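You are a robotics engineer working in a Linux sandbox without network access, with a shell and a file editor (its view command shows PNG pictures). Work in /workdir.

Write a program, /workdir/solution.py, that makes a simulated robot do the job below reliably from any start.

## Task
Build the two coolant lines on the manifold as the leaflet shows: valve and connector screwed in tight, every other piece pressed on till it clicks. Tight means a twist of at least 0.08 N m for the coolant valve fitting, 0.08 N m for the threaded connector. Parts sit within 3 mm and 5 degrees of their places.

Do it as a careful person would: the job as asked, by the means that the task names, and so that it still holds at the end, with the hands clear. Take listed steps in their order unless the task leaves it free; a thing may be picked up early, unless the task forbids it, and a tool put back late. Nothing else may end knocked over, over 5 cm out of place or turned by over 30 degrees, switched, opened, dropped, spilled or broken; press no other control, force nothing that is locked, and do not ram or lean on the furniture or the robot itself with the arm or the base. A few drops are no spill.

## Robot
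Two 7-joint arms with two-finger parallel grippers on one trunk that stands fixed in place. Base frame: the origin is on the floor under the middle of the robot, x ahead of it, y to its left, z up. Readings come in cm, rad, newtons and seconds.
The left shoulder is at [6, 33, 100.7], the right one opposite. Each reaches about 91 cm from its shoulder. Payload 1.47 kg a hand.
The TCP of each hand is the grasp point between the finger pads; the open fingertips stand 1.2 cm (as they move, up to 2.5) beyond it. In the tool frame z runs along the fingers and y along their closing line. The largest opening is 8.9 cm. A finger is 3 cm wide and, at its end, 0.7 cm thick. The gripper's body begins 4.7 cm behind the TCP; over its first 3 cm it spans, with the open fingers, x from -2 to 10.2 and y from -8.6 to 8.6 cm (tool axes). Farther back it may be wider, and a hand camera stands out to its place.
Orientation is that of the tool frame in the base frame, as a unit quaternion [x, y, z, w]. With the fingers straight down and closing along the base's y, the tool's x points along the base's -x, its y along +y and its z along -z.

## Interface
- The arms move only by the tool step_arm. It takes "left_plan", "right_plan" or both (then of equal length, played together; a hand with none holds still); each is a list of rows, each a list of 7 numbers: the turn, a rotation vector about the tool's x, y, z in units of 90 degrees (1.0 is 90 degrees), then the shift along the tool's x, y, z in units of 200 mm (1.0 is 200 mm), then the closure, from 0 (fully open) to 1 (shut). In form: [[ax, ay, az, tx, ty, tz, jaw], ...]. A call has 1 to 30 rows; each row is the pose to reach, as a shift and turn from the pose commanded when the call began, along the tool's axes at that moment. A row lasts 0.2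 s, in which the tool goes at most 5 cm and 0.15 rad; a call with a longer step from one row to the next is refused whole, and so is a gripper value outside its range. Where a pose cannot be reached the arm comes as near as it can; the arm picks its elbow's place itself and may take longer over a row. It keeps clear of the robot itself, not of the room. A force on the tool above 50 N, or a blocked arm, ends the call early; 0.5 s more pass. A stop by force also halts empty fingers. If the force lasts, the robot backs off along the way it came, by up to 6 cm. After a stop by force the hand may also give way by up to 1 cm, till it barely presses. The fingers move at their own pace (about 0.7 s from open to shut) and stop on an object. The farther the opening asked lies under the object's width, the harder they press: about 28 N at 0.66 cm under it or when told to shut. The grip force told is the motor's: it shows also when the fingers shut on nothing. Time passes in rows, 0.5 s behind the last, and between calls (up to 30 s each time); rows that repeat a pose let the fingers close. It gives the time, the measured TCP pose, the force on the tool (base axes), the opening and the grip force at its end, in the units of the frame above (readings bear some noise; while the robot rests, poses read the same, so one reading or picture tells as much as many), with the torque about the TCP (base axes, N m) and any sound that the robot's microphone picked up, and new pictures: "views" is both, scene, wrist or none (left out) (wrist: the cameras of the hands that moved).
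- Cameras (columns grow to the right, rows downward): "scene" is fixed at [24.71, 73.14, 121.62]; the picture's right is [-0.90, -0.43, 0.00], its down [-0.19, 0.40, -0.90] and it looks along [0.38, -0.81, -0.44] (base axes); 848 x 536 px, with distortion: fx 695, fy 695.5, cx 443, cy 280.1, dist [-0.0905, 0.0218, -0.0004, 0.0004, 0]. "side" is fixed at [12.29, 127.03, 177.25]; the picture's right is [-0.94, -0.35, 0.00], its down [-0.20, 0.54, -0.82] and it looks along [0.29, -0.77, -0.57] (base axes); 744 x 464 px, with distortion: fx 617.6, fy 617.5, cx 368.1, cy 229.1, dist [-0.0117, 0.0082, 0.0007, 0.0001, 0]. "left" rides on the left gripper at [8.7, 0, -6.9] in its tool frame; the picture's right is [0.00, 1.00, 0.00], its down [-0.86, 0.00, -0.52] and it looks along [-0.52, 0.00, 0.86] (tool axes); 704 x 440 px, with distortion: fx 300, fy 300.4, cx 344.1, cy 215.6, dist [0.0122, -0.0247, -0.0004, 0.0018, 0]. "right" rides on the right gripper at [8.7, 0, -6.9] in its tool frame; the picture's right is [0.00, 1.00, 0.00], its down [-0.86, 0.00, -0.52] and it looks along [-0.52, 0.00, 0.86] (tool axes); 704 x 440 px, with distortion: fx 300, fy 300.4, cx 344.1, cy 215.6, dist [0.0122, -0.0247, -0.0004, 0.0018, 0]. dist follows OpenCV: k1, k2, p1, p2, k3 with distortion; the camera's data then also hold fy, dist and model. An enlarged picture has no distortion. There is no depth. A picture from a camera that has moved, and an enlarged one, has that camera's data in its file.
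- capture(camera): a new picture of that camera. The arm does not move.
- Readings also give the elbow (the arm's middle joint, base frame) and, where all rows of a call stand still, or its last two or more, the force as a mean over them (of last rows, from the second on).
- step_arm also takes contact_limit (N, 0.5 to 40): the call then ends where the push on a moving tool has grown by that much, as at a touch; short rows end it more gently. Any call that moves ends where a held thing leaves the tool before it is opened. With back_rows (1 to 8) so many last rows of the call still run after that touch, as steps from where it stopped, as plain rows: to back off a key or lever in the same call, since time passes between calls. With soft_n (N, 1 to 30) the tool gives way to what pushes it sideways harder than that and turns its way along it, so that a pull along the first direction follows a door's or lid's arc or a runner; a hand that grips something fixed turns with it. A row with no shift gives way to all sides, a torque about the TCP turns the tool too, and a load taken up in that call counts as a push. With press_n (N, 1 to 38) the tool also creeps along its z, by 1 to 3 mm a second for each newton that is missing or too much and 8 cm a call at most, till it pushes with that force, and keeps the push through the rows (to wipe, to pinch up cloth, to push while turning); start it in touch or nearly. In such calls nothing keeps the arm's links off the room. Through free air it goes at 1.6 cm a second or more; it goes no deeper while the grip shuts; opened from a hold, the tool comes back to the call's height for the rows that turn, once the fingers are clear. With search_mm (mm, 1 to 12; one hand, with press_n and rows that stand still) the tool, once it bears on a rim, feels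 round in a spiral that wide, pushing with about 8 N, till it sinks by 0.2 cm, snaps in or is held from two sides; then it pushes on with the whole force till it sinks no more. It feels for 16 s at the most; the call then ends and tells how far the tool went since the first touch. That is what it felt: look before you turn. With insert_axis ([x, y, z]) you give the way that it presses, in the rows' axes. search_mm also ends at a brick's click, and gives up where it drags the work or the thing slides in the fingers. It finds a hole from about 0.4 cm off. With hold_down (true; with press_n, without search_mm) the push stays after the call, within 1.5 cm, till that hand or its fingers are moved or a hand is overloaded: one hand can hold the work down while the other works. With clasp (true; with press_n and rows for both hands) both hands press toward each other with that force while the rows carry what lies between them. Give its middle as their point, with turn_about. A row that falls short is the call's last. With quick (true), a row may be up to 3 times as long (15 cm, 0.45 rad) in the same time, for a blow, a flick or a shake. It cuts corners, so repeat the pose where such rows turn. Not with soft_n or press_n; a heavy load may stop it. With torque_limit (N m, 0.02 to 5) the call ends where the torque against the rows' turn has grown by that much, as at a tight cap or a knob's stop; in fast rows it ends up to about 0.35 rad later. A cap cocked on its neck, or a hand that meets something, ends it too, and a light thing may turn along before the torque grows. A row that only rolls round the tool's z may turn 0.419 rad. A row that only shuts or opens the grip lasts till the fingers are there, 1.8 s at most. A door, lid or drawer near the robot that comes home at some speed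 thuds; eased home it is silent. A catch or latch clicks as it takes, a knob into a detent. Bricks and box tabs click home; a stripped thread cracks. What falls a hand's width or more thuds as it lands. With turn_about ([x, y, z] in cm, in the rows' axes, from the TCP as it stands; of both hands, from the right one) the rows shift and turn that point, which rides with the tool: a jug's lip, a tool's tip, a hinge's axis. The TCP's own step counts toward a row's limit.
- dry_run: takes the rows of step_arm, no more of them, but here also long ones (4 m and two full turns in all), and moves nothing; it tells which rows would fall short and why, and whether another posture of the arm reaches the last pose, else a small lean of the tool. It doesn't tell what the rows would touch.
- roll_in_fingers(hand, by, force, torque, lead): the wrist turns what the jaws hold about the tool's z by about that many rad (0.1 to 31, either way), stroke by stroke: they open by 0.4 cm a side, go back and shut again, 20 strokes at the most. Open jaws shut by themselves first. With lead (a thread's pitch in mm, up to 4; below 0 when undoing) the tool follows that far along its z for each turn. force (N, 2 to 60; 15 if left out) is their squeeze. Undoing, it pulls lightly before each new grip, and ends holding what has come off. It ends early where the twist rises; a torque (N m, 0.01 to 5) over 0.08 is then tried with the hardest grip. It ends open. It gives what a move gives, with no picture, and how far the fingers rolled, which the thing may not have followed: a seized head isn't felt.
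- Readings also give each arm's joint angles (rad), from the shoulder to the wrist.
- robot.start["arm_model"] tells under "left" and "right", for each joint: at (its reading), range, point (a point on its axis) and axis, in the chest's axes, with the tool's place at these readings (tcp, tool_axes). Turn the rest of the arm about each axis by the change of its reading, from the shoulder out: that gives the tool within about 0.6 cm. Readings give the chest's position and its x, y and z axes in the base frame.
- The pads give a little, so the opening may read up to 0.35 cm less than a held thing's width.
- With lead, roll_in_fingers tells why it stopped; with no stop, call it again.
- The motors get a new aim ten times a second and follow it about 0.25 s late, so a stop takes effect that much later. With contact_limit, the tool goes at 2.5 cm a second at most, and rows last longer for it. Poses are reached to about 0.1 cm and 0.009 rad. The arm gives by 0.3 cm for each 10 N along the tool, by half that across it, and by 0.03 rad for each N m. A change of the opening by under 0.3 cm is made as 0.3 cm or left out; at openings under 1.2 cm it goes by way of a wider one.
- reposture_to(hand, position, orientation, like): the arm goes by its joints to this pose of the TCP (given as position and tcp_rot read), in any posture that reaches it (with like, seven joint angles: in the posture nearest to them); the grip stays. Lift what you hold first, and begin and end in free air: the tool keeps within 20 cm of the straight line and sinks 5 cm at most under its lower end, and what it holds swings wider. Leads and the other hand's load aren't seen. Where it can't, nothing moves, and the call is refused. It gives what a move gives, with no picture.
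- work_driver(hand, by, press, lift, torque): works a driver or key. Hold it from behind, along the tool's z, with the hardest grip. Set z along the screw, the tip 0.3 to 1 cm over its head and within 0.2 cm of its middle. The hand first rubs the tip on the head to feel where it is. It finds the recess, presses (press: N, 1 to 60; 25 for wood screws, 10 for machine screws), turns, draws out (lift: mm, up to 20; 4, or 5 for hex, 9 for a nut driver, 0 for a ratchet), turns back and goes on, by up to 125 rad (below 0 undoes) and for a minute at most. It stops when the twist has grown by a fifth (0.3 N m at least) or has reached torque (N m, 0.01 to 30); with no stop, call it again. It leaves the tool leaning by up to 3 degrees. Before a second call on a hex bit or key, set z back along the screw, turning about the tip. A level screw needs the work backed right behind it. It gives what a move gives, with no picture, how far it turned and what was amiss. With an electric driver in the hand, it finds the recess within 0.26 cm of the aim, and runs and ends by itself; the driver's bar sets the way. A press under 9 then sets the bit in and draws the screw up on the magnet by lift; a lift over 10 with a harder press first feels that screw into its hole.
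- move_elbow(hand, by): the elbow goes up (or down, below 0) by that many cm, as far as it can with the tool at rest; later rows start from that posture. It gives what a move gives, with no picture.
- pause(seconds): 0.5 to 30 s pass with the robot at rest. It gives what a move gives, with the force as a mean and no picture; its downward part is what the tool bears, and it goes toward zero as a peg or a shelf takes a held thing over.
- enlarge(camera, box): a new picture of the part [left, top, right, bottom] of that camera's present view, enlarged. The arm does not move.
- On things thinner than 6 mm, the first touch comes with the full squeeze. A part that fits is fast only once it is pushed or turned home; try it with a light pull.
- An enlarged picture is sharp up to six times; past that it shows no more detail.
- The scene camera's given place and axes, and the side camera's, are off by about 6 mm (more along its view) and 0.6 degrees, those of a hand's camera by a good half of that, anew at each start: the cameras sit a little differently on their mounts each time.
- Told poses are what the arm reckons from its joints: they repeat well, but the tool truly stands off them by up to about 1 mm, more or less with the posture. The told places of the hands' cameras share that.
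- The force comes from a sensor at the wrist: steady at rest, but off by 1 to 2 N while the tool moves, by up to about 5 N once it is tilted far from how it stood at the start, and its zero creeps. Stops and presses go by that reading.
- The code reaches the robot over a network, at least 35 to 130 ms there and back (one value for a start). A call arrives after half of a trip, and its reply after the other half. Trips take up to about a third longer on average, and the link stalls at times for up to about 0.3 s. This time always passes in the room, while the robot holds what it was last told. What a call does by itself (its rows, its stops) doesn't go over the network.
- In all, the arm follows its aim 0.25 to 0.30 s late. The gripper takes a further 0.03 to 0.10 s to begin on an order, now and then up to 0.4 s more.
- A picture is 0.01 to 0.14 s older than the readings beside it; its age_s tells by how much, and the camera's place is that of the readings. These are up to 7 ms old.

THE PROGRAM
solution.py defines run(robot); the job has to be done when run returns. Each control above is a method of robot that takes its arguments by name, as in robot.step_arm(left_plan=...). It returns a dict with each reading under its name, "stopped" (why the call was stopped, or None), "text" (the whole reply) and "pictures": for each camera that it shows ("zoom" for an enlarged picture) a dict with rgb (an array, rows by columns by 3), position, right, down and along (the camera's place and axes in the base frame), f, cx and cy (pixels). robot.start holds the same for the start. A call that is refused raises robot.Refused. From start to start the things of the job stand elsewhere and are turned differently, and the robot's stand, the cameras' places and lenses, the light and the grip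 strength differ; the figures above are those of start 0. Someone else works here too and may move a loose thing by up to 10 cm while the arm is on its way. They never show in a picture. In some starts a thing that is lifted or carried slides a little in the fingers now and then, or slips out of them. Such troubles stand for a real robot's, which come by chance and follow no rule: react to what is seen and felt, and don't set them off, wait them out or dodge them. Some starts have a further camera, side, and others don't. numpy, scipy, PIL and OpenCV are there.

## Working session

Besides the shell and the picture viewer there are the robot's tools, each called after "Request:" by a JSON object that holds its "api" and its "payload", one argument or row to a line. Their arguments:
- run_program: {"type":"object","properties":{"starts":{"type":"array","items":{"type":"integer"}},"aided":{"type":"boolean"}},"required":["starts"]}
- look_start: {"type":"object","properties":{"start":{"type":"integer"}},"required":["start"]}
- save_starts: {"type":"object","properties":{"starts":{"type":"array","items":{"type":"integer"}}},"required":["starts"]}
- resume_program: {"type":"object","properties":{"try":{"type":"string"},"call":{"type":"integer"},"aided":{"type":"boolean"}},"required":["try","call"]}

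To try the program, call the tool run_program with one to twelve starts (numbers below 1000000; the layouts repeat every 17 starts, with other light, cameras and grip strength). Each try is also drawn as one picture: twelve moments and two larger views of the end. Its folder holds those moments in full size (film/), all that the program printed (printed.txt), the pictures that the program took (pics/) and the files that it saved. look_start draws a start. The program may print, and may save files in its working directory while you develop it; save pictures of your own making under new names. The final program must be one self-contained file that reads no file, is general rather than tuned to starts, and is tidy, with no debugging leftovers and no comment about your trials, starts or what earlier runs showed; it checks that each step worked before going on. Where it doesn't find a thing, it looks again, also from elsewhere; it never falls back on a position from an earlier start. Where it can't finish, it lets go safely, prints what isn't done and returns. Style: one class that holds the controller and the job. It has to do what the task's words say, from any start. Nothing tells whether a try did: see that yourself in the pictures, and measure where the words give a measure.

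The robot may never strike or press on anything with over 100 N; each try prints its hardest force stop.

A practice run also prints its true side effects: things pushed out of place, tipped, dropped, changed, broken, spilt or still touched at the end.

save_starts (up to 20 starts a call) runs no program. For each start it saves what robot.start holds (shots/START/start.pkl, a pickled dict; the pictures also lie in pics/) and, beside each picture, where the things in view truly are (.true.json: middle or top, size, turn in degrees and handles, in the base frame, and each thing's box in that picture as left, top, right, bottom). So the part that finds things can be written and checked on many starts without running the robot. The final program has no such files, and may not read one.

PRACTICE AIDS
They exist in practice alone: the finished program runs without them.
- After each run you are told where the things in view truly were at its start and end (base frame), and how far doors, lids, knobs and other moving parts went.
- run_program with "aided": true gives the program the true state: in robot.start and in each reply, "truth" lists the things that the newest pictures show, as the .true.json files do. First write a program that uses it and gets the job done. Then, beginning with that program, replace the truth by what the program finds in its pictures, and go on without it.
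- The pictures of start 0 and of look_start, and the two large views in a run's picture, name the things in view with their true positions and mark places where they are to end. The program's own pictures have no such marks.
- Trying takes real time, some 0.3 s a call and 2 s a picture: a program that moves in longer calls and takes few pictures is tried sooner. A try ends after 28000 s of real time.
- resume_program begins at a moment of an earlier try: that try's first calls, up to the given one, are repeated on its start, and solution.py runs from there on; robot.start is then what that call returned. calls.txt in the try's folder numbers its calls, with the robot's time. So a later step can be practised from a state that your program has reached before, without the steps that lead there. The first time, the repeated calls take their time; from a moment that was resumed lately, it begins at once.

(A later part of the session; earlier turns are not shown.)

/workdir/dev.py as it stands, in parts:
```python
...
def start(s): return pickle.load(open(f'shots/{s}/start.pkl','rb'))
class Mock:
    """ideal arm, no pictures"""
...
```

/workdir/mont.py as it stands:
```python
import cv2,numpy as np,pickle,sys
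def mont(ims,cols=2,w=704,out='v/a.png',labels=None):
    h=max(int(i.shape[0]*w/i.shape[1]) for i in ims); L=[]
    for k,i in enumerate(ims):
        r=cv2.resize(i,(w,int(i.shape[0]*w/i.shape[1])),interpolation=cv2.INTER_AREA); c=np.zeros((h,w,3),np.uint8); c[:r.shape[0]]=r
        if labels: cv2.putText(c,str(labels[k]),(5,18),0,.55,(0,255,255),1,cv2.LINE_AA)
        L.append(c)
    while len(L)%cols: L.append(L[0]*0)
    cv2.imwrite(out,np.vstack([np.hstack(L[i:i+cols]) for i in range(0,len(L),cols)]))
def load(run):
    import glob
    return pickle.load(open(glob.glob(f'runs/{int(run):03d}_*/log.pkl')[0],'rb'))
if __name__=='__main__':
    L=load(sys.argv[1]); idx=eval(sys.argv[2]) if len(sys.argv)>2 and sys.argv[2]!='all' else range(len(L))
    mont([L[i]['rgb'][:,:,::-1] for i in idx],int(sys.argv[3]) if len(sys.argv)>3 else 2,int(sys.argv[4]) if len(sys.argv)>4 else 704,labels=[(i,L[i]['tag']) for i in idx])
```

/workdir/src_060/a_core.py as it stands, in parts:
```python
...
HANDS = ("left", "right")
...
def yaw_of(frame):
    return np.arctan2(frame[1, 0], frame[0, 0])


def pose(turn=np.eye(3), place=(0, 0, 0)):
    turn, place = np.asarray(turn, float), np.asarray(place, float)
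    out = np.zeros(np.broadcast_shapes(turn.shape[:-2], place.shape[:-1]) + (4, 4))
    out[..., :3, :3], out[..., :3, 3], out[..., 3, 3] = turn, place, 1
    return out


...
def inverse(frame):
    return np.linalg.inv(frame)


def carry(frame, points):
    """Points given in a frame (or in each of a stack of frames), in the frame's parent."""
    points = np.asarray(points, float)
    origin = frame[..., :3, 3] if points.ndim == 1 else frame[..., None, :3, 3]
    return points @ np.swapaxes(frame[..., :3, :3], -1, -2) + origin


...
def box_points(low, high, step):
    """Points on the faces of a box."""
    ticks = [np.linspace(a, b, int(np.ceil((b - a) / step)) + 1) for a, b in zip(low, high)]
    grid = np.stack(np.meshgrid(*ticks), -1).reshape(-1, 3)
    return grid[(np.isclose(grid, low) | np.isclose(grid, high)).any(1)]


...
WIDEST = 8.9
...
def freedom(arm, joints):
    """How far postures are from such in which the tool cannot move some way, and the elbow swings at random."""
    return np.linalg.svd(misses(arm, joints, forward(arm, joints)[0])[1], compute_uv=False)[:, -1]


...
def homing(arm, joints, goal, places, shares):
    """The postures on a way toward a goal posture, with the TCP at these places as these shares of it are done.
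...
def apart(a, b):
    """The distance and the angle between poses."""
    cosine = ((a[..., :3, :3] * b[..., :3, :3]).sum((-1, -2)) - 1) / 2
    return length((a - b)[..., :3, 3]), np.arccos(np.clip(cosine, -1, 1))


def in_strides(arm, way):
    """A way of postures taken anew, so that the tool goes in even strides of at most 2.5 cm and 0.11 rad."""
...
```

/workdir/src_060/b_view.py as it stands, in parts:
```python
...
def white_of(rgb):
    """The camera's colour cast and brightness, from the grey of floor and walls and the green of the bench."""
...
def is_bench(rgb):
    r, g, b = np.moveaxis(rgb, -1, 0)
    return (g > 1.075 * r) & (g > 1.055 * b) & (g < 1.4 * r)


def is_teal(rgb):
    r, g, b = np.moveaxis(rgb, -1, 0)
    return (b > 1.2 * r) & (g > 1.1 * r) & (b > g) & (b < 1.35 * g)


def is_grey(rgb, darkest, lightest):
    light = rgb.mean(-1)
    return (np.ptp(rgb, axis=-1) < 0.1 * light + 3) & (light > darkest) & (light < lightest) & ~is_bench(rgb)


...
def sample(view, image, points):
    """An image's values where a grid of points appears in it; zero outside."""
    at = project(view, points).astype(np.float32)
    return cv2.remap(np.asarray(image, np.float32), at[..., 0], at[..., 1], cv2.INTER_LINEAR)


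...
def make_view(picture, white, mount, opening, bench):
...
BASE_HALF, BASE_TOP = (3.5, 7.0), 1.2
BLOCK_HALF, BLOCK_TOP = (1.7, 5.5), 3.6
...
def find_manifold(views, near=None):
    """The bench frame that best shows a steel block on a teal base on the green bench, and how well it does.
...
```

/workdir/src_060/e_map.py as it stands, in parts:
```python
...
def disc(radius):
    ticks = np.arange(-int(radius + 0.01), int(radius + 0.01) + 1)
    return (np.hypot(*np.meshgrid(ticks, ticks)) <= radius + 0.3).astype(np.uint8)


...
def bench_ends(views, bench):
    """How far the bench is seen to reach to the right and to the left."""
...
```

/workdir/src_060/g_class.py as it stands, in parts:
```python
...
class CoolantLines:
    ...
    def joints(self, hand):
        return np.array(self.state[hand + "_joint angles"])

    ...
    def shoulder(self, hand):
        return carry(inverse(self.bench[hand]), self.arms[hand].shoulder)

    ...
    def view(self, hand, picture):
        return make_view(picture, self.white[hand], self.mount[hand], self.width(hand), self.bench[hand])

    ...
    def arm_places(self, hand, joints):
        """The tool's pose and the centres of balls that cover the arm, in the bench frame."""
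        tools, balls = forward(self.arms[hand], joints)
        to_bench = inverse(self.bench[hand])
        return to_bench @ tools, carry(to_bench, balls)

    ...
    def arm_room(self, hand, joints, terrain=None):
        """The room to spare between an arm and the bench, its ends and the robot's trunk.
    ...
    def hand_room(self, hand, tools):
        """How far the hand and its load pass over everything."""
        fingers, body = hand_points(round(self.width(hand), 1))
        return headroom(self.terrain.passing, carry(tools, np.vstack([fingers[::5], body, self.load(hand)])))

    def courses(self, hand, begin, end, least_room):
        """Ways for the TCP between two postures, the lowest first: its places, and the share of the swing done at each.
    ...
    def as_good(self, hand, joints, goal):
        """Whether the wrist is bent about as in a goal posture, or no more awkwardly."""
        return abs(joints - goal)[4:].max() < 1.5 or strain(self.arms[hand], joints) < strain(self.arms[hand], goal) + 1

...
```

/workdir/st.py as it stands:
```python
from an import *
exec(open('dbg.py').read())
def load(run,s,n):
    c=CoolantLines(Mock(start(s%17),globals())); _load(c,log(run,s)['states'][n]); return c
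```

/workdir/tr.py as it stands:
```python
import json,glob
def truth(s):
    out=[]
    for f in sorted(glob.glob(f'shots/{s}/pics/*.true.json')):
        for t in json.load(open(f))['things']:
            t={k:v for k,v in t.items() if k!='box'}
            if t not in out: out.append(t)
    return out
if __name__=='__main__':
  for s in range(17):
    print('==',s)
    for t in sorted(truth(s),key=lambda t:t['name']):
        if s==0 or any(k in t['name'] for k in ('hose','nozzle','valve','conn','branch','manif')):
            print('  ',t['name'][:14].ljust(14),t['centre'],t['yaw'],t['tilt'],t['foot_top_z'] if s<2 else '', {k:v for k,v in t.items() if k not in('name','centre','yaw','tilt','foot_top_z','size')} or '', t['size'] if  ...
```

```bash
cd /workdir; sed -n '/^\[979\] < examine/,/^\[1001\]/p' runs/060_start27/trace.txt | cut -c1-250; cat an.py | head -120
```

```text
[979] < examine round nozzle {'high': 0.002, 'twist': 0.0, 'askew': 0.062} cpu0.6
[979] > press_on round nozzle
[980]    go l n9  p[-0.31 -5.53 20.16] q[ 0.51  0.82 -0.    0.99 -0.01  1.27 -0.55] dq0.01
[981]    step l  p[-0.3  -5.49 20.18] F[-0.3 -1.2  0.7] Tz-0.03 w2.52 g0.2   aim-p[ 0.04 -0.04 -0.04] n2 q[ 0.51  0.82 -0.    0.99 -0.01  1.27 -0.55]
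[982]    step l {'contact_limit': 8} p[-0.31 -5.47 18.26] F[-0.3 -1.   0.6] Tz-0.03 w2.52 g0.0   aim-p[-0.02 -0.04  0.03] n3 q[ 0.51  0.82 -0.    1.04 -0.02  1.22 -0.54]
[983]    step l {'contact_limit': 8} p[-0.27 -5.51 17.13] F[-0.5 -1.1  0.5] Tz-0.03 w2.52 g0.1   aim-p[ 0.01 -0.02  0.01] n5 q[ 0.5   0.84  0.    1.04 -0.01  1.2  -0.55]
[984]    step l  p[-0.27 -5.51 17.14] F[-0.6 -1.   0.5] Tz-0.04 w1.12 g28.3   aim-p[ 0.    0.   -0.01] n2 q[ 0.5   0.84  0.    1.04 -0.01  1.2  -0.55]
[985]    step l  p[ 0.02 -5.64 17.16] F[-1.2 -1.3  0.8] Tz-0.05 w1.12 g28.4   aim-p[ 0.07  0.03 -0.01] n3 q[ 0.5   1.    0.01  0.73 -0.    1.43 -0.55]
[986]    step l  p[ 0.04 -5.62 17.16] F[-2.2  -1.61  0.7 ] Tz-0.03 w1.12 g27.6   aim-p[ 0.1   0.03 -0.01] n2 q[ 0.49  1.01  0.01  0.72  0.    1.43 -0.55]
[987]    step l  p[ 0.05 -5.62 17.16] F[-2.49 -2.11  0.7 ] Tz-0.04 w1.12 g27.6   aim-p[ 0.13  0.03 -0.01] n2 q[ 0.49  1.01  0.01  0.72  0.    1.43 -0.55]
[988]    step l  p[ 0.05 -5.61 17.16] F[-2.49 -2.31  0.5 ] Tz-0.04 w1.12 g27.9   aim-p[ 0.16  0.02 -0.01] n2 q[ 0.49  1.01  0.01  0.72  0.    1.43 -0.55]
[989]    step l  p[ 0.12 -5.64 17.14] F[-3.9  -1.01  0.6 ] Tz-0.04 w1.12 g27.7   aim-p[0.12 0.05 0.01] n2 q[ 0.49  1.02  0.01  0.7   0.    1.44 -0.55]
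[990]    step l  p[ 0.12 -5.63 17.14] F[-3.7  -1.61  0.7 ] Tz-0.05 w1.12 g28.3   aim-p[0.11 0.06 0.01] n2 q[ 0.49  1.02  0.01  0.71  0.    1.44 -0.55]
[991]    step l  p[ 0.08 -5.63 17.14] F[-2.2  -1.61  0.4 ] Tz-0.07 w1.12 g28.2   aim-p[0.04 0.   0.  ] n2 q[ 0.49  1.01  0.01  0.72 -0.    1.43 -0.55]
[992]    step l  p[ 0.08 -5.63 17.14] F[-0.3 -1.2  0.6] Tz-0.05 w2.48 g0.0   aim-p[0. 0. 0.] n2 q[ 0.5   1.01  0.01  0.72 -0.    1.43 -0.55]
[993]    step l {'contact_limit': 8} p[ 0.1  -5.59 19.89] F[-0.5 -0.9  0.4] Tz-0.04 w2.48 g0.2   aim-p[-0.02 -0.04  0.03] n3 q[ 0.5   1.06  0.01  0.56 -0.    1.55 -0.55]
[993] > examine round nozzle
[993] > close_views left
[994]    step l  p[ 0.12 -5.64 19.91] F[-0.8 -1.3  0.4] Tz-0.04 w8.87 g0.0   aim-p[-0.02  0.05 -0.02] n2 q[ 0.5   1.1   0.01  0.47 -0.    1.59 -0.55]
[994] !! Setback: no clear way for the arm.
[994] > recover 
[995]    step l {'contact_limit': 15} p[ 0.04 -5.61 20.27] F[-0.1 -1.1  0.8] Tz-0.03 w8.87 g0.1   aim-p[ 0.08 -0.03  0.64] n2 q[ 0.5   1.09  0.01  0.49 -0.01  1.59 -0.55]
[995] > survey 
[996]    step l  p[ 0.04 -5.63 20.28] F[-0.3 -1.   0.8] Tz-0.04 w8.87 g0.0   aim-p[ 0.08 -0.01  0.63] n2 q[ 0.5   1.09  0.01  0.49 -0.01  1.59 -0.55]
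[997]    step l  p[ 0.04 -5.63 20.29] F[-0.3 -0.9  0.8] Tz-0.05 w8.87 g0.1   aim-p[ 0.08 -0.01  0.62] n2 q[ 0.5   1.09  0.01  0.49 -0.01  1.59 -0.55]
[998]    step l  p[ 0.04 -5.63 20.28] F[-0.1 -1.   0.8] Tz-0.04 w8.87 g0.1   aim-p[ 0.08 -0.01  0.63] n2 q[ 0.5   1.09  0.01  0.49 -0.01  1.59 -0.55]
[999]    step l  p[ 0.04 -5.63 20.28] F[-0.2 -1.   0.8] Tz-0.04 w8.87 g0.1   aim-p[ 0.08 -0.01  0.63] n2 q[ 0.5   1.09  0.01  0.49 -0.01  1.59 -0.55]
[1000]    step l  p[ 0.04 -5.63 20.28] F[-0.1 -1.1  0.7] Tz-0.04 w8.87 g0.0   aim-p[ 0.08 -0.01  0.63] n2 q[ 0.5   1.09  0.01  0.49 -0.01  1.59 -0.55]
[1000] !! Setback: the bench cannot be looked over.
[1000] > recover 
[1001]    step l {'contact_limit': 15} p[-0.1  -5.58 20.65] F[-0.4 -1.2  0.1] Tz-0.04 w8.87 g0.1   aim-p[ 0.14 -0.05  0.63] n2 q[ 0.5   1.07  0.01  0.51 -0.01  1.59 -0.55]
from dev import *
exec(src('src/[a-f]*.py')); exec(src('src/g*.py'))
ALLS=[VALVE,CONNECTOR,SHORT_HOSE,LONG_HOSE,BRANCH,ROUND_NOZZLE,ROUND_NOZZLE,FLAT_NOZZLE]; SH={s.name:s for s in ALLS}
def V(p):
    q=dict(p); q['rgb']=cv2.imdecode(p['rgb'],1)[:,:,::-1]; v=make_view(q,p['white'],p['mount'],p['w'],p['bench']); v.p=p; return v
def parts_of(L): return [Record(shape=SH[n],frame=f) for n,f in L]
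def hshow(H):
    im=cv2.applyColorMap((np.sqrt(np.clip(H,0,12)/12)*255).astype(np.uint8),cv2.COLORMAP_TURBO); im[H<0]=0
    return im[70:280][::-1,::-1]
def draw(v,parts=None):
    im=np.clip(v.rgb*1.6,0,255).astype(np.uint8)[:,:,::-1].copy()
    if parts is None:
        parts=parts_of(v.p['parts'])
        if v.p['held']: parts.append(Record(shape=SH[v.p['held'][0]],frame=v.p['tool']@v.p['held'][1]))
    for p in parts:
        for cc in cv2.findContours(covered(v,[p]),cv2.RETR_LIST,1)[0]: cv2.polylines(im,[cc],True,(255,255,255),1)
    return im
def show(run,s,idx,cols=3,w=500):
    P=log(run,s)['pics']; mont([draw(V(P[i])) for i in idx],cols,w,labels=[f"{i} c{P[i]['n']} {P[i]['tag'][-28:]}" for i in idx])
def listing(run,s):
    print(' '.join(f"{i}:c{p['n']}:{p['tag'].split('/')[-1][:6]}" for i,p in enumerate(log(run,s)['pics']) if p['tag'] not in('survey','calibrate_hand')))
if __name__=='__main__':
    a=sys.argv
    if len(a)==3: listing(int(a[1]),int(a[2]))
    else: show(int(a[1]),int(a[2]),eval(a[3]),*map(int,a[4:]))
```

```bash
cd /workdir; cat dev.py | head -120; cat > w1.py <<'EOF'
from st import *
import sys
np.set_printoptions(precision=2,suppress=True,linewidth=200)
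def why(c,hand,begin,end):
    arm,ends=c.arms[hand],np.array([begin,end]); tools=c.arm_places(hand,ends)[0]
    def rooms(j):
        room=c.arm_room(hand,j); return np.array([room.min(),(room-7*(freedom(arm,j)<0.07)).min()])
    ar,hr=np.minimum(-1,rooms(ends)-0.5),min(1.5,c.hand_room(hand,tools).min()-0.3)
    print('begin',begin,'end',end,'need',ar,round(hr,2),'lane',c.lane, 'goal tool',tools[1][:3,3])
    for places,shares in c.courses(hand,begin,end,hr):
        way=in_strides(arm,homing(arm,begin,end,carry(c.bench[hand],places),shares))[1:]
        t=c.arm_places(hand,way)[0]
        print('  top%.0f minx%.0f'%(places[:,2].max(),places[:,0].min()),'miss',np.array(apart(t[-1],tools[1])),'hand%.1f'%c.hand_room(hand,t).min(),'rooms',rooms(way),'end',way[-1],'good',c.as_good(hand,way[-1],end))
if __name__=='__main__':
    c=load(60,35,48); why(c,'right',c.joints('right'),c.resting['right'])
    print(c.shoulder('right'),c.ends)
    c=load(60,27,994); why(c,'left',c.joints('left'),c.resting['left'])
EOF
python w1.py
```

```text
import pickle,sys,time,glob,json,numpy as np
np.set_printoptions(precision=3,suppress=True,linewidth=160)
from tr import truth
from mont import mont
def src(pat='src/*.py'): return ''.join(open(f).read() for f in sorted(glob.glob(pat)))
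def start(s): return pickle.load(open(f'shots/{s}/start.pkl','rb'))
class Mock:
    """ideal arm, no pictures"""
    def __init__(s,st,G): s.start=st; s.G=G; s.arms={h:G['arm_geometry'](st,h) for h in('left','right')}; s.n=0
    def reposture_to(s,hand,position,orientation,like):
        s.n+=1; return {'stopped':None,hand+'_position':position,hand+'_tcp_rot':orientation,hand+'_joint angles':like}
    def step_arm(s,**k): return {'stopped':None}
    def enlarge(s,camera,box): return {'pictures':{'zoom':s.start['pictures'][camera]}}
    Refused=RuntimeError
def log(run,s): return pickle.load(open(f'runs/{run:03d}_start{s}/log.pkl','rb'))
class Mock2(Mock):
    """min-norm arm"""
    def bind(s,c): s.c=c; s.rows=0; s.el=[]
    def reply(s,h,q):
        G=s.G; T=G['forward'](s.arms[h],q)[0]
        return {'stopped':None,'text':'',h+'_position':T[:3,3],h+'_tcp_rot':G['Rotation'].from_matrix(T[:3,:3]).as_quat(),h+'_joint angles':q}
    def step_arm(s,**k):
        G=s.G; h='left' if 'left_plan' in k else 'right'; R=np.array(k[h+'_plan']); s.rows+=len(R); s.n+=1
        T=s.c.aim[h]@G['pose'](G['rot'](R[:,:3]*np.pi/2),R[:,3:6]*20); A=np.concatenate([s.c.aim[h][None],T]); d,a=G['apart'](A[:-1],A[1:]); assert d.max()<5 and a.max()<0.15 and len(R)<=30,(d.max(),a.max())
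        return s.reply(h,_follow(G,s.arms[h],s.c.joints(h),np.concatenate([T,T[-1:]]))[-1])
    def move_elbow(s,hand,by):
        G=s.G; arm=s.arms[hand]; q=s.c.joints(hand); T=G['forward'](arm,q)[0]; z=lambda q:G['forward'](arm,q)[1][...,0,2]; goal=z(q)+by; s.el.append(round(by,1))
        for _ in range(100):
            g=(z(q+1e-4*np.eye(7))-z(q)); n=_follow(G,arm,q+0.05*np.sign(by)*g/np.linalg.norm(g),[T])[-1]-q
            p=_follow(G,arm,q+0.03*n/np.linalg.norm(n),[T])[-1]
            if (z(p)-z(q))*by<=0 or (goal-z(q))*by<=0: break
            q=p
        return s.reply(hand,q)
def _follow(G,arm,q,T):
    for t in T: q=G['steer'](arm,q[None],t[None],4)[0]
    return [q]
begin [ 0.64  0.83 -0.06  1.31 -0.2   0.7  -2.47] end [ 0.2  -0.36  0.06  2.18  0.02  1.32  1.75] need [-3.95 -3.95] 1.5 lane (np.float64(-35.54345805821937), np.float64(53.379999999999995)) goal tool [-24.94 -28.25  32.29]
  top32 minx-25 miss [0. 0.] hand4.0 rooms [-9.14 -9.14] end [ 0.78 -0.4  -0.42  2.18 -0.16  1.33  1.92] good True
  top32 minx-25 miss [0. 0.] hand4.2 rooms [-8.93 -8.93] end [ 0.76 -0.39 -0.41  2.18 -0.16  1.33  1.92] good True
  top32 minx-25 miss [0. 0.] hand4.0 rooms [-9.65 -9.65] end [ 0.83 -0.41 -0.46  2.18 -0.18  1.34  1.94] good True
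  top35 minx-25 miss [0. 0.] hand5.9 rooms [-5.32 -5.32] end [ 0.4  -0.36 -0.11  2.18 -0.04  1.32  1.81] good True
  top35 minx-25 miss [0. 0.] hand5.9 rooms [-6.32 -6.32] end [ 0.5  -0.37 -0.19  2.18 -0.07  1.32  1.84] good True
  top35 minx-25 miss [0. 0.] hand5.9 rooms [-6.28 -6.28] end [ 0.5  -0.37 -0.19  2.18 -0.07  1.32  1.84] good True
  top38 minx-25 miss [0. 0.] hand5.9 rooms [-5.82 -5.82] end [ 0.29 -0.36 -0.01  2.18 -0.01  1.32  1.78] good True
  top38 minx-25 miss [0. 0.] hand5.9 rooms [-5.59 -5.59] end [ 0.4  -0.36 -0.11  2.18 -0.04  1.32  1.81] good True
  top38 minx-25 miss [0. 0.] hand5.9 rooms [-5.65 -5.65] end [ 0.4  -0.36 -0.11  2.18 -0.04  1.32  1.81] good True
  top42 minx-25 miss [0. 0.] hand5.9 rooms [-6.17 -6.17] end [ 0.14 -0.36  0.11  2.18  0.04  1.32  1.73] good True
  top42 minx-25 miss [0. 0.] hand5.9 rooms [-6.03 -6.03] end [ 0.27 -0.36  0.    2.18  0.    1.32  1.77] good True
  top42 minx-25 miss [0. 0.] hand5.9 rooms [-6.15 -6.15] end [ 0.26 -0.36  0.01  2.18  0.    1.32  1.77] good True
  top47 minx-25 miss [0. 0.] hand5.9 rooms [-6.17 -6.17] end [-0.02 -0.37  0.24  2.18  0.09  1.32  1.69] good True
  top47 minx-25 miss [0. 0.] hand5.9 rooms [-5.98 -5.98] end [ 0.09 -0.36  0.15  2.18  0.06  1.32  1.72] good True
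  top47 minx-25 miss [0. 0.] hand5.9 rooms [-6.24 -6.24] end [ 0.1  -0.36  0.15  2.18  0.05  1.32  1.72] good True
  top53 minx-25 miss [0. 0.] hand5.9 rooms [-5.94 -5.94] end [-0.18 -0.39  0.38  2.18  0.14  1.33  1.64] good True
  top53 minx-25 miss [0. 0.] hand5.9 rooms [-5.06 -5.06] end [-0.16 -0.39  0.36  2.18  0.14  1.33  1.64] good True
  top53 minx-25 miss [0. 0.] hand5.9 rooms [-5.74 -5.74] end [-0.1  -0.38  0.31  2.18  0.12  1.32  1.66] good True
[-60.94 -38.26  28.77] [-53.  76.]
begin [ 0.5   1.1   0.01  0.47 -0.    1.59 -0.55] end [-0.32 -0.38  0.09  2.18  0.03  1.34  1.25] need [-1. -1.] 1.5 lane (np.float64(-40.5), np.float64(62.5)) goal tool [-25.19  35.69  32.98]
  top33 minx-25 miss [0. 0.] hand-8.8 rooms [-23.68 -23.68] end [ 0.38 -0.43 -0.49  2.17 -0.2   1.36  1.47] good True
  top33 minx-25 miss [0. 0.] hand-10.7 rooms [-22.01 -22.01] end [-0.27 -0.38  0.04  2.18  0.01  1.34  1.27] good True
  top33 minx-25 miss [0. 0.] hand-9.6 rooms [-23.35 -23.35] end [ 0.42 -0.44 -0.52  2.17 -0.22  1.37  1.49] good True
  top36 minx-25 miss [0. 0.] hand-6.9 rooms [-24.04 -24.04] end [-0.03 -0.38 -0.15  2.18 -0.06  1.34  1.34] good True
  top36 minx-25 miss [0. 0.] hand-7.0 rooms [-26.23 -26.23] end [-0.19 -0.38 -0.02  2.18 -0.01  1.34  1.29] good True
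  top36 minx-25 miss [0. 0.] hand-8.5 rooms [-25.34 -25.34] end [-0.11 -0.38 -0.09  2.18 -0.04  1.34  1.31] good True
  top39 minx-25 miss [0. 0.] hand-8.7 rooms [-24.88 -24.88] end [-0.   -0.38 -0.18  2.18 -0.07  1.34  1.35] good True
  top39 minx-25 miss [0. 0.] hand-9.3 rooms [-25.26 -25.26] end [-0.15 -0.38 -0.05  2.18 -0.02  1.34  1.3 ] good True
  top39 minx-25 miss [0. 0.] hand-8.9 rooms [-25.67 -25.67] end [-0.07 -0.38 -0.12  2.18 -0.05  1.34  1.33] good True
  top43 minx-25 miss [0. 0.] hand-7.7 rooms [-24.48 -24.48] end [ 0.1  -0.39 -0.26  2.17 -0.1   1.35  1.38] good True
  top43 minx-25 miss [0. 0.] hand-7.3 rooms [-25.01 -25.01] end [-0.08 -0.38 -0.12  2.18 -0.04  1.34  1.32] good True
  top43 minx-25 miss [0. 0.] hand-7.4 rooms [-24.7 -24.7] end [ 0.02 -0.38 -0.2   2.18 -0.08  1.34  1.35] good True
  top48 minx-25 miss [0. 0.] hand-6.9 rooms [-21.82 -21.82] end [ 0.23 -0.41 -0.37  2.17 -0.15  1.35  1.42] good True
  top48 minx-25 miss [0. 0.] hand-6.9 rooms [-22.01 -22.01] end [ 0.04 -0.39 -0.21  2.18 -0.08  1.34  1.36] good True
  top48 minx-25 miss [0. 0.] hand-7.0 rooms [-21.78 -21.78] end [ 0.14 -0.4  -0.3   2.17 -0.12  1.35  1.39] good True
  top54 minx-25 miss [0. 0.] hand-7.0 rooms [-21.6 -21.6] end [ 0.37 -0.43 -0.48  2.17 -0.2   1.36  1.47] good True
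  top54 minx-25 miss [0. 0.] hand-6.9 rooms [-21.47 -21.47] end [ 0.14 -0.4  -0.3   2.17 -0.12  1.35  1.39] good True
  top54 minx-25 miss [0. 0.] hand-6.9 rooms [-21.54 -21.54] end [ 0.27 -0.41 -0.4   2.17 -0.16  1.36  1.43] good True
```

Request:
{"api": "save_starts", "payload": {
  "starts": [20,32,35,43,44,45,46,47,48,49,50,51,52,53,54,55,56,57,58,59]
}}

```text
shots/20: start.pkl, pics/000_scene.true.json, pics/000_right.true.json, pics/000_left.true.json, pics/000_side.true.json
shots/32: start.pkl, pics/000_scene.true.json, pics/000_right.true.json, pics/000_left.true.json, pics/000_side.true.json
shots/35: start.pkl, pics/000_scene.true.json, pics/000_right.true.json, pics/000_left.true.json, pics/000_side.true.json
shots/43: start.pkl, pics/000_scene.true.json, pics/000_right.true.json, pics/000_left.true.json, pics/000_side.true.json
shots/44: start.pkl, pics/000_scene.true.json, pics/000_right.true.json, pics/000_left.true.json, pics/000_side.true.json
shots/45: start.pkl, pics/000_scene.true.json, pics/000_right.true.json, pics/000_left.true.json, pics/000_side.true.json
shots/46: start.pkl, pics/000_scene.true.json, pics/000_right.true.json, pics/000_left.true.json, pics/000_side.true.json
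shots/47: start.pkl, pics/000_scene.true.json, pics/000_right.true.json, pics/000_left.true.json, pics/000_side.true.json
shots/48: start.pkl, pics/000_scene.true.json, pics/000_right.true.json, pics/000_left.true.json, pics/000_side.true.json
shots/49: start.pkl, pics/000_scene.true.json, pics/000_right.true.json, pics/000_left.true.json, pics/000_side.true.json
shots/50: start.pkl, pics/000_scene.true.json, pics/000_right.true.json, pics/000_left.true.json, pics/000_side.true.json
shots/51: start.pkl, pics/000_scene.true.json, pics/000_right.true.json, pics/000_left.true.json, pics/000_side.true.json
shots/52: start.pkl, pics/000_scene.true.json, pics/000_right.true.json, pics/000_left.true.json, pics/000_side.true.json
shots/53: start.pkl, pics/000_scene.true.json, pics/000_right.true.json, pics/000_left.true.json, pics/000_side.true.json
shots/54: start.pkl, pics/000_scene.true.json, pics/000_right.true.json, pics/000_left.true.json, pics/000_side.true.json
shots/55: start.pkl, pics/000_scene.true.json, pics/000_right.true.json, pics/000_left.true.json, pics/000_side.true.json
shots/56: start.pkl, pics/000_scene.true.json, pics/000_right.true.json, pics/000_left.true.json, pics/000_side.true.json
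shots/57: start.pkl, pics/000_scene.true.json, pics/000_right.true.json, pics/000_left.true.json, pics/000_side.true.json
shots/58: start.pkl, pics/000_scene.true.json, pics/000_right.true.json, pics/000_left.true.json, pics/000_side.true.json
shots/59: start.pkl, pics/000_scene.true.json, pics/000_right.true.json, pics/000_left.true.json, pics/000_side.true.json
```

```bash
cd /workdir; cat mont.py; cat tr.py; python - <<'EOF'
import cv2,numpy as np
ims=[cv2.imread(f'runs/060_start{s}/pics/000_{h}.png') for s in(20,32) for h in('left','right')]
cv2.imwrite('v/a.png',np.vstack([np.hstack(ims[:2]),np.hstack(ims[2:])]))
EOF
```

```text
import cv2,numpy as np,pickle,sys
def mont(ims,cols=2,w=704,out='v/a.png',labels=None):
    h=max(int(i.shape[0]*w/i.shape[1]) for i in ims); L=[]
    for k,i in enumerate(ims):
        r=cv2.resize(i,(w,int(i.shape[0]*w/i.shape[1])),interpolation=cv2.INTER_AREA); c=np.zeros((h,w,3),np.uint8); c[:r.shape[0]]=r
        if labels: cv2.putText(c,str(labels[k]),(5,18),0,.55,(0,255,255),1,cv2.LINE_AA)
        L.append(c)
    while len(L)%cols: L.append(L[0]*0)
    cv2.imwrite(out,np.vstack([np.hstack(L[i:i+cols]) for i in range(0,len(L),cols)]))
def load(run):
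    import glob
    return pickle.load(open(glob.glob(f'runs/{int(run):03d}_*/log.pkl')[0],'rb'))
if __name__=='__main__':
    L=load(sys.argv[1]); idx=eval(sys.argv[2]) if len(sys.argv)>2 and sys.argv[2]!='all' else range(len(L))
    mont([L[i]['rgb'][:,:,::-1] for i in idx],int(sys.argv[3]) if len(sys.argv)>3 else 2,int(sys.argv[4]) if len(sys.argv)>4 else 704,labels=[(i,L[i]['tag']) for i in idx])
import json,glob
def truth(s):
    out=[]
    for f in sorted(glob.glob(f'shots/{s}/pics/*.true.json')):
        for t in json.load(open(f))['things']:
            t={k:v for k,v in t.items() if k!='box'}
            if t not in out: out.append(t)
    return out
if __name__=='__main__':
  for s in range(17):
    print('==',s)
    for t in sorted(truth(s),key=lambda t:t['name']):
        if s==0 or any(k in t['name'] for k in ('hose','nozzle','valve','conn','branch','manif')):
            print('  ',t['name'][:14].ljust(14),t['centre'],t['yaw'],t['tilt'],t['foot_top_z'] if s<2 else '', {k:v for k,v in t.items() if k not in('name','centre','yaw','tilt','foot_top_z','size')} or '', t['size'] if s==0 else '')
```

View /workdir/v/a.png

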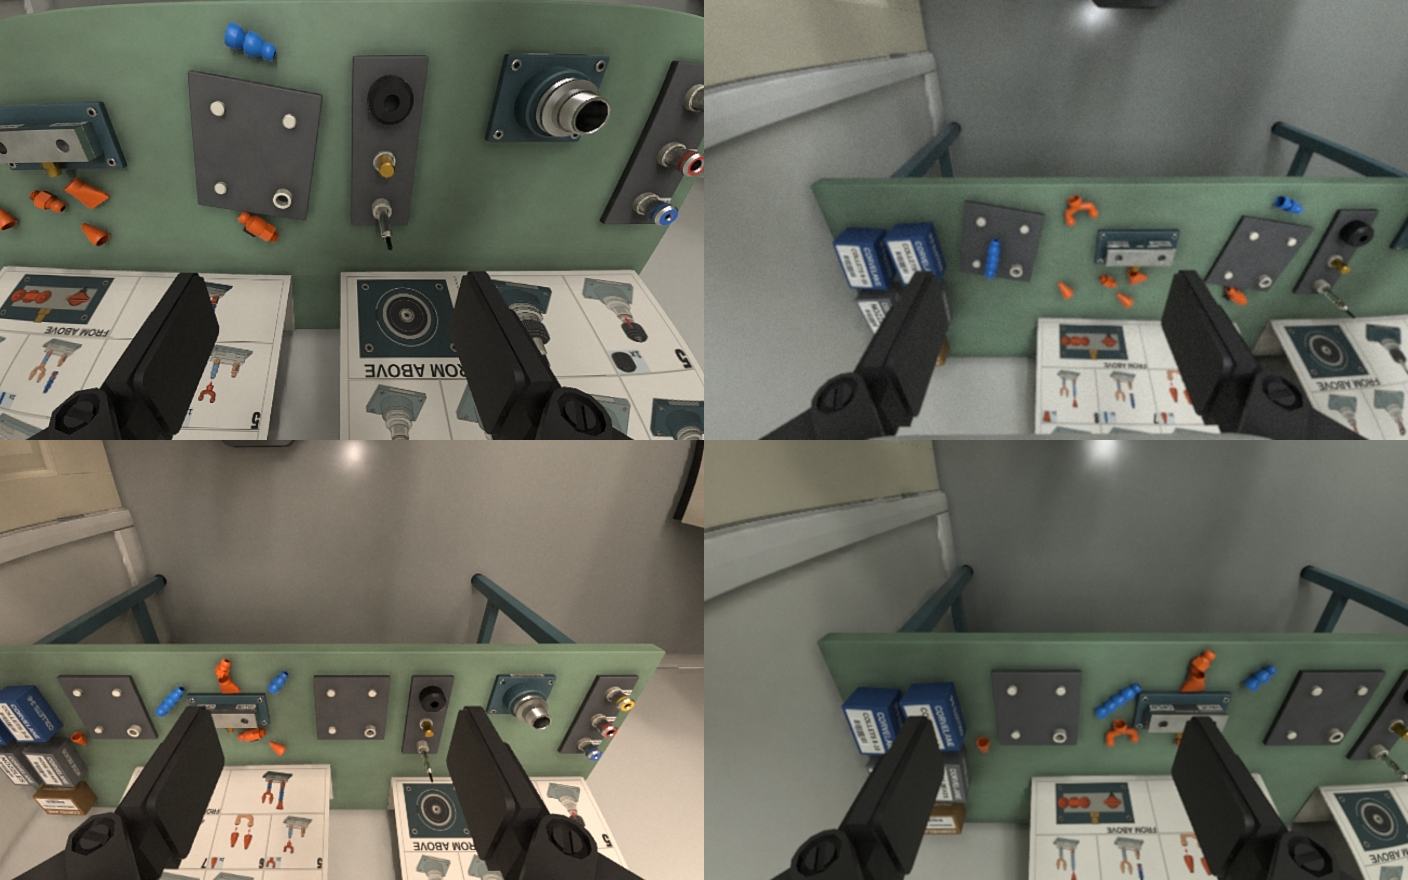

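```bash
cd /workdir; cat > w2.py <<'EOF'
from st import *
import sys,os
from multiprocessing import Pool
def true_bench(s):
    for f in sorted(glob.glob(f'shots/{s}/pics/*.true.json')):
        pass
    r=[d for d in sorted(glob.glob('runs/0[4-6]*_start*')) if int(d.split('start')[1])%17==s%17 and os.path.exists(d+'/log.pkl')]
    return r
TB=pickle.load(open('/tmp/tb.pkl','rb')) if os.path.exists('/tmp/tb.pkl') else None
if TB is None:
    import sim
    TB={s:(lambda L:L['snaps'][0][2][L['snaps'][0][4][0]])(log(sim.RUNS[s],s)) for s in range(17)}; pickle.dump(TB,open('/tmp/tb.pkl','wb'))
def first(s):
    c=CoolantLines(Mock(start(s),globals())); return c,[c.view(h,c.lens[h]) for h in HANDS]
def one(s):
    c,views=first(s); t=time.process_time(); b,sc=find_manifold(views); T=TB[s%17]; e=inverse(T)@b if b is not None else pose()
    fr=[]
    marks=[box_points((-1.3,-5.1,BLOCK_TOP),(1.3,5.1,BLOCK_TOP),1.5)]
    def outline(half,height):
        p=box_points((-half[0],-half[1],-9),(half[0],half[1],9),1.5); return p[p[:,2]==0]+height*Z
    marks+=[outline((3.0,6.6),BASE_TOP),outline((4.4,7.9),0)]
    for v in views:
        ms=(is_grey(v.soft,85,300),is_teal(v.soft),is_bench(v.soft))
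        fr.append([round(float(sample(v,m&v.open,carry(T,p)[None]).mean()),2) for m,p in zip(ms,marks)])
    return f"{s:3d} sc{sc:.2f} err{e[:3,3].round(1)} yaw{np.degrees(yaw_of(e)):.1f} true{fr} ends{bench_ends(views,b) if b is not None else 0} t{time.process_time()-t:.1f}"
if __name__=='__main__':
    S=sorted(int(x) for x in os.listdir('shots')) if len(sys.argv)<2 else eval(sys.argv[1])
    with Pool(2) as p:
        for r in p.imap(one,S): print(r)
EOF
export OMP_NUM_THREADS=1 OPENBLAS_NUM_THREADS=1; python w2.py
```

```text
  0 sc0.55 err[ 0.5 -0.1 -0.3] yaw0.5 true[[0.58, 0.53, 0.48], [0.34, 0.41, 0.58]] ends[-52.  76.] t1.2
  1 sc0.53 err[-0.5  0.3 -0.6] yaw-1.5 true[[0.29, 0.43, 0.41], [0.21, 0.3, 0.47]] ends[-54.  75.] t1.4
  2 sc0.55 err[ 0.7 -0.  -0.8] yaw7.3 true[[0.88, 0.45, 0.48], [0.8, 0.42, 0.56]] ends[-38.  73.] t1.4
  3 sc0.62 err[-0.6 -0.2  0.4] yaw0.7 true[[0.4, 0.43, 0.56], [0.93, 0.54, 0.68]] ends[-52.  74.] t1.5
  4 sc0.58 err[-0.2 -0.3 -0.4] yaw-1.4 true[[0.88, 0.51, 0.53], [0.6, 0.51, 0.73]] ends[-43.  75.] t1.2
  5 sc0.56 err[-1.8 -0.   1.7] yaw4.0 true[[0.27, 0.35, 0.58], [0.71, 0.43, 0.38]] ends[-51.  71.] t1.3
  6 sc0.59 err[0.1 0.1 0.1] yaw1.1 true[[0.88, 0.47, 0.59], [0.92, 0.58, 0.67]] ends[-45.  75.] t1.1
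  7 sc0.65 err[0.  0.1 0.1] yaw-1.0 true[[0.9, 0.5, 0.7], [0.91, 0.76, 0.9]] ends[-35.  75.] t1.4
  8 sc0.58 err[-0.1 -0.2 -0.3] yaw1.9 true[[0.64, 0.41, 0.7], [0.92, 0.48, 0.82]] ends[-52.  76.] t1.4
  9 sc0.62 err[-1.   0.1  0.1] yaw3.6 true[[0.51, 0.48, 0.54], [0.63, 0.54, 0.44]] ends[-44.  73.] t1.3
 10 sc0.55 err[ 1.3  0.  -1.8] yaw-0.6 true[[0.81, 0.42, 0.64], [0.12, 0.18, 0.56]] ends[-54.  77.] t1.3
 11 sc0.60 err[-0.3  0.1  0.1] yaw4.4 true[[0.68, 0.46, 0.68], [0.88, 0.5, 0.77]] ends[-52.  74.] t1.3
 12 sc0.58 err[ 0.3  0.4 -0.2] yaw-2.1 true[[0.82, 0.5, 0.65], [0.56, 0.38, 0.72]] ends[-53.  75.] t1.3
 13 sc0.60 err[-0.  -0.3 -0.4] yaw3.6 true[[0.55, 0.45, 0.78], [0.56, 0.4, 0.59]] ends[-53.  74.] t1.3
 14 sc0.54 err[ 0.7  0.8 -0.5] yaw5.0 true[[0.72, 0.35, 0.35], [0.62, 0.52, 0.41]] ends[-39.  75.] t1.3
 15 sc0.55 err[ 0.2 -0.5 -0.9] yaw-1.9 true[[0.04, 0.43, 0.45], [0.51, 0.38, 0.38]] ends[-53.  75.] t1.2
 16 sc0.58 err[ 0.1  0.1 -0.3] yaw-3.2 true[[0.89, 0.45, 0.68], [0.88, 0.46, 0.71]] ends[-53.  77.] t1.3
 20 sc0.39 err[-0.6 -0.9  1.4] yaw-0.6 true[[0.0, 0.32, 0.0], [0.88, 0.42, 0.68]] ends[-51.  56.] t0.9
 32 sc0.38 err[ 40.4  35.8 -10.1] yaw101.7 true[[0.27, 0.31, 0.42], [0.08, 0.53, 0.26]] ends[-6. 51.] t1.3
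 35 sc0.55 err[ 0.2  0.5 -0.8] yaw4.4 true[[0.62, 0.35, 0.48], [0.22, 0.27, 0.56]] ends[-53.  76.] t0.8
 43 sc0.62 err[-0.2  0.2 -0.5] yaw3.9 true[[0.46, 0.44, 0.39], [0.92, 0.73, 0.68]] ends[-37.  75.] t1.3
 44 sc0.53 err[ 0.2 -0.  -1. ] yaw-1.0 true[[0.62, 0.31, 0.56], [0.0, 0.0, 0.14]] ends[-43.  76.] t1.2
 45 sc0.59 err[-0.3 -0.1 -0.3] yaw3.9 true[[0.57, 0.42, 0.63], [0.59, 0.38, 0.5]] ends[-53.  74.] t0.7
 46 sc0.58 err[ 0.1  0.  -0.2] yaw4.0 true[[0.67, 0.34, 0.44], [0.92, 0.51, 0.7]] ends[-37.  75.] t1.3
 47 sc0.60 err[ 0.2  0.1 -0.2] yaw-0.3 true[[0.82, 0.38, 0.91], [0.72, 0.61, 0.59]] ends[-53.  75.] t0.9
 48 sc0.54 err[ 0.7  0.3 -0.5] yaw2.5 true[[0.77, 0.46, 0.43], [0.46, 0.48, 0.4]] ends[-53.  76.] t1.4
 49 sc0.52 err[-0.1 -0.  -0.1] yaw0.1 true[[0.52, 0.53, 0.53], [0.88, 0.47, 0.5]] ends[-53.  75.] t0.8
 50 sc0.60 err[-0.2 -0.8  0.7] yaw-2.2 true[[0.3, 0.57, 0.51], [0.5, 0.42, 0.65]] ends[-52.  74.] t1.1
 51 sc0.59 err[ 0.3  0.  -0.5] yaw-2.1 true[[0.79, 0.44, 0.77], [0.92, 0.5, 0.56]] ends[-54.  75.] t1.1
 52 sc0.54 err[ 0.3  0.2 -0.2] yaw-2.1 true[[0.58, 0.38, 0.41], [0.21, 0.3, 0.41]] ends[-54.  74.] t0.9
 53 sc0.55 err[-0.3 -0.1  0.8] yaw1.0 true[[0.88, 0.47, 0.5], [0.85, 0.58, 0.38]] ends[-52.  73.] t1.3
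 54 sc0.61 err[ 0.4 -0.3 -1.8] yaw0.8 true[[0.46, 0.35, 0.44], [0.55, 0.42, 0.94]] ends[-54.  77.] t1.2
 55 sc0.60 err[-0.3 -0.1 -0.4] yaw-0.4 true[[0.76, 0.48, 0.51], [0.72, 0.53, 0.74]] ends[-35.  74.] t1.1
 56 sc0.56 err[-1.  -0.3  1.1] yaw3.4 true[[0.31, 0.36, 0.61], [0.79, 0.46, 0.51]] ends[-52.  73.] t1.3
 57 sc0.59 err[-0.5  0.2  0.1] yaw2.5 true[[0.76, 0.44, 0.59], [0.66, 0.44, 0.68]] ends[-36.  75.] t1.3
 58 sc0.67 err[-0.2  0.1  0.7] yaw0.9 true[[0.32, 0.46, 0.39], [0.87, 0.53, 0.82]] ends[-35.  74.] t1.3
 59 sc0.58 err[-0.  -0.3 -0.7] yaw1.2 true[[0.46, 0.35, 0.51], [0.87, 0.41, 0.76]] ends[-52.  76.] t1.4
```

```bash
cd /workdir; cat > w3.py <<'EOF'
from w2 import *
def finger_px(s,h):
    c=CoolantLines(Mock(start(s),globals())); v=make_view(c.lens[h],np.ones(3),np.zeros(6),WIDEST,pose())
    m=cv2.erode((~v.open).astype(np.uint8),disc(14))>0
    return v,m
for s in sorted(int(x) for x in os.listdir('shots')):
    out=[]
    for h in HANDS:
        v,m=finger_px(s,h); w=white_of(start(s)['pictures'][h]['rgb']); f=np.median(v.soft[m],0); 
        T=TB[s%17]; g=np.stack(np.meshgrid(np.arange(-10,14.),np.arange(-40,60.),[0.]),-1)[:,:,0]
        px=sample(v,v.soft,carry(T,g))[sample(v,v.open,carry(T,g))>0.99]; b=np.median(px,0)
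        out.append(f"w{(w/w.mean()).round(2)} {w.mean():.2f} fing{(f/w/(f/w).mean()).round(2)} {(f/w).mean():3.0f} bench{(b/w).round()}")
    print(f"{s:2d}",' | '.join(out))
EOF
python w3.py
```

```text
 0 w[1.01 1.02 0.96] 1.07 fing[1.02 0.99 1.  ]  41 bench[75. 83. 75.] | w[1.01 1.02 0.97] 0.95 fing[1.02 1.   0.98]  38 bench[77. 86. 77.]
 1 w[0.92 1.01 1.07] 0.91 fing[1.   0.99 1.  ]  36 bench[70. 78. 73.] | w[0.97 1.   1.02] 0.98 fing[1.01 0.99 1.  ]  37 bench[75. 84. 75.]
 2 w[1.06 1.02 0.92] 1.01 fing[1.02 0.99 0.99]  36 bench[76. 86. 76.] | w[1.01 1.03 0.96] 0.96 fing[1.01 1.   0.99]  40 bench[78. 89. 80.]
 3 w[1.01 1.03 0.96] 1.13 fing[1.03 1.   0.97]  35 bench[78. 88. 78.] | w[1.01 1.03 0.96] 0.89 fing[1.01 1.   0.99]  39 bench[77. 87. 78.]
 4 w[1. 1. 1.] 1.00 fing[1.03 1.   0.97]  27 bench[85. 95. 84.] | w[1.01 1.01 0.98] 0.95 fing[1. 1. 1.]  29 bench[75. 84. 79.]
 5 w[1.04 1.   0.96] 1.04 fing[1.02 0.99 0.99]  39 bench[73. 80. 73.] | w[1.03 1.02 0.95] 0.99 fing[1.02 1.   0.98]  43 bench[77. 88. 79.]
 6 w[0.99 1.03 0.98] 0.95 fing[1.03 1.01 0.96]  30 bench[80. 88. 79.] | w[0.99 1.02 0.98] 0.86 fing[1.01 1.   0.99]  40 bench[80. 90. 84.]
 7 w[1.05 0.99 0.96] 1.03 fing[1.04 1.   0.96]  29 bench[78. 87. 78.] | w[1.01 1.   0.99] 1.22 fing[1.01 1.   1.  ]  37 bench[83. 92. 84.]
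 8 w[0.93 1.02 1.05] 1.14 fing[1.   0.99 1.01]  37 bench[75. 84. 75.] | w[0.98 1.02 1.  ] 1.11 fing[1.01 1.   1.  ]  35 bench[79. 90. 81.]
 9 w[1.   1.01 1.  ] 0.98 fing[1.03 1.   0.97]  25 bench[82. 92. 82.] | w[1.02 1.   0.98] 0.84 fing[1.01 1.   0.99]  32 bench[75. 85. 79.]
10 w[1.   1.03 0.97] 0.89 fing[1.02 1.   0.98]  35 bench[80. 91. 81.] | w[1.   1.05 0.95] 0.92 fing[1.01 1.   0.98]  39 bench[80. 90. 83.]
11 w[0.94 1.02 1.03] 0.77 fing[1.01 0.99 1.  ]  31 bench[75. 84. 75.] | w[0.97 1.02 1.  ] 0.89 fing[1.01 1.   1.  ]  39 bench[78. 88. 79.]
12 w[1.03 1.02 0.95] 1.34 fing[1.01 0.99 1.  ]  44 bench[76. 86. 77.] | w[1.1 1.  0.9] 1.02 fing[1.02 0.99 0.99]  45 bench[74. 82. 75.]
13 w[1.05 1.   0.95] 1.05 fing[1.03 0.99 0.99]  35 bench[79. 87. 77.] | w[1.   1.02 0.98] 0.90 fing[1.02 0.99 0.99]  42 bench[77. 85. 77.]
14 w[0.94 1.01 1.05] 1.26 fing[1.01 0.99 1.  ]  39 bench[74. 80. 72.] | w[0.93 1.02 1.05] 1.06 fing[0.98 1.   1.02]  44 bench[71. 77. 72.]
15 w[0.98 1.01 1.  ] 1.11 fing[1.02 1.   0.99]  34 bench[74. 82. 75.] | w[0.98 1.01 1.01] 1.00 fing[1.   0.99 1.01]  44 bench[76. 84. 77.]
16 w[0.99 1.02 0.98] 1.05 fing[1.02 1.   0.99]  36 bench[77. 85. 76.] | w[1.05 1.05 0.91] 0.93 fing[1.02 1.   0.98]  36 bench[78. 87. 79.]
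20 w[0.97 1.12 0.91] 0.94 fing[1.08 0.9  1.02]  37 bench[88. 84. 87.] | w[1.   1.02 0.98] 1.05 fing[1.   0.99 1.  ]  42 bench[78. 89. 80.]
32 w[1.09 1.01 0.89] 1.17 fing[1.03 0.99 0.98]  39 bench[72. 80. 74.] | w[1.01 1.03 0.95] 0.92 fing[1.02 1.   0.99]  40 bench[72. 81. 75.]
35 w[0.95 1.01 1.04] 1.16 fing[1.01 0.99 1.  ]  41 bench[73. 81. 75.] | w[1.01 1.01 0.99] 1.07 fing[1.02 0.99 0.99]  39 bench[74. 82. 74.]
43 w[0.94 1.01 1.04] 0.99 fing[1.02 1.   0.98]  28 bench[83. 92. 82.] | w[0.95 1.   1.04] 0.94 fing[0.99 1.   1.01]  36 bench[78. 89. 82.]
44 w[1.02 1.02 0.97] 1.15 fing[1.02 0.99 1.  ]  40 bench[79. 88. 81.] | w[1.01 1.03 0.96] 1.18 fing[1.02 1.   0.98]  36 bench[78. 85. 80.]
45 w[0.99 1.03 0.97] 1.23 fing[1.02 1.   0.98]  35 bench[77. 86. 78.] | w[1.03 1.02 0.94] 1.09 fing[1.02 1.01 0.97]  33 bench[73. 85. 78.]
46 w[0.98 1.01 1.  ] 0.92 fing[1.01 0.99 1.  ]  35 bench[74. 82. 75.] | w[0.96 1.01 1.03] 0.99 fing[1. 1. 1.]  40 bench[77. 86. 79.]
47 w[1.06 1.01 0.93] 0.88 fing[1.02 0.99 0.98]  37 bench[75. 83. 74.] | w[1.03 1.02 0.95] 0.87 fing[1.01 0.99 0.99]  39 bench[74. 81. 74.]
48 w[0.96 1.   1.04] 1.13 fing[1.01 0.99 1.  ]  35 bench[77. 84. 76.] | w[0.91 1.01 1.07] 1.08 fing[1.   0.99 1.01]  40 bench[70. 75. 73.]
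49 w[1.01 1.02 0.98] 1.05 fing[1.03 0.99 0.98]  37 bench[74. 83. 76.] | w[0.97 1.02 1.01] 1.07 fing[1. 1. 1.]  37 bench[79. 89. 82.]
50 w[1.   1.02 0.99] 1.00 fing[1.02 1.   0.98]  41 bench[77. 87. 78.] | w[0.99 1.01 0.99] 0.98 fing[1.01 1.   0.99]  40 bench[75. 84. 77.]
51 w[1.03 1.02 0.95] 1.13 fing[1.01 0.99 0.99]  37 bench[79. 89. 79.] | w[1.05 1.02 0.93] 1.03 fing[1.02 1.   0.98]  38 bench[77. 85. 77.]
52 w[0.96 1.02 1.01] 1.05 fing[1.01 0.99 1.  ]  40 bench[76. 85. 76.] | w[0.97 1.02 1.01] 1.17 fing[1.01 1.   0.99]  38 bench[74. 83. 75.]
53 w[1.01 1.02 0.97] 1.01 fing[1.02 1.   0.98]  35 bench[77. 87. 78.] | w[1.   1.02 0.98] 1.09 fing[1.   0.99 1.  ]  40 bench[80. 91. 83.]
54 w[1.03 1.02 0.95] 0.89 fing[1.02 0.99 0.99]  34 bench[77. 87. 77.] | w[1.04 1.02 0.94] 0.96 fing[1.01 0.99 1.  ]  37 bench[81. 90. 83.]
55 w[1.01 1.03 0.96] 0.99 fing[1.03 1.01 0.96]  25 bench[84. 95. 84.] | w[1.1 1.  0.9] 1.05 fing[1.02 1.   0.98]  30 bench[75. 81. 76.]
56 w[0.92 1.01 1.07] 1.01 fing[1.   0.99 1.01]  41 bench[72. 78. 73.] | w[0.99 1.   1.  ] 0.86 fing[1.01 0.99 1.  ]  42 bench[76. 86. 78.]
57 w[1.03 1.02 0.96] 0.90 fing[1.03 1.   0.97]  30 bench[83. 93. 82.] | w[1.05 1.02 0.94] 0.72 fing[1.02 1.   0.98]  32 bench[79. 90. 82.]
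58 w[1.01 1.02 0.97] 1.01 fing[1.02 1.01 0.97]  30 bench[80. 87. 78.] | w[1.03 1.02 0.96] 0.92 fing[1.02 1.   0.98]  34 bench[83. 92. 82.]
59 w[1.   1.02 0.98] 0.93 fing[1.01 0.99 1.  ]  36 bench[75. 84. 76.] | w[1.04 1.01 0.95] 0.87 fing[1.02 0.99 0.99]  42 bench[80. 91. 81.]
```

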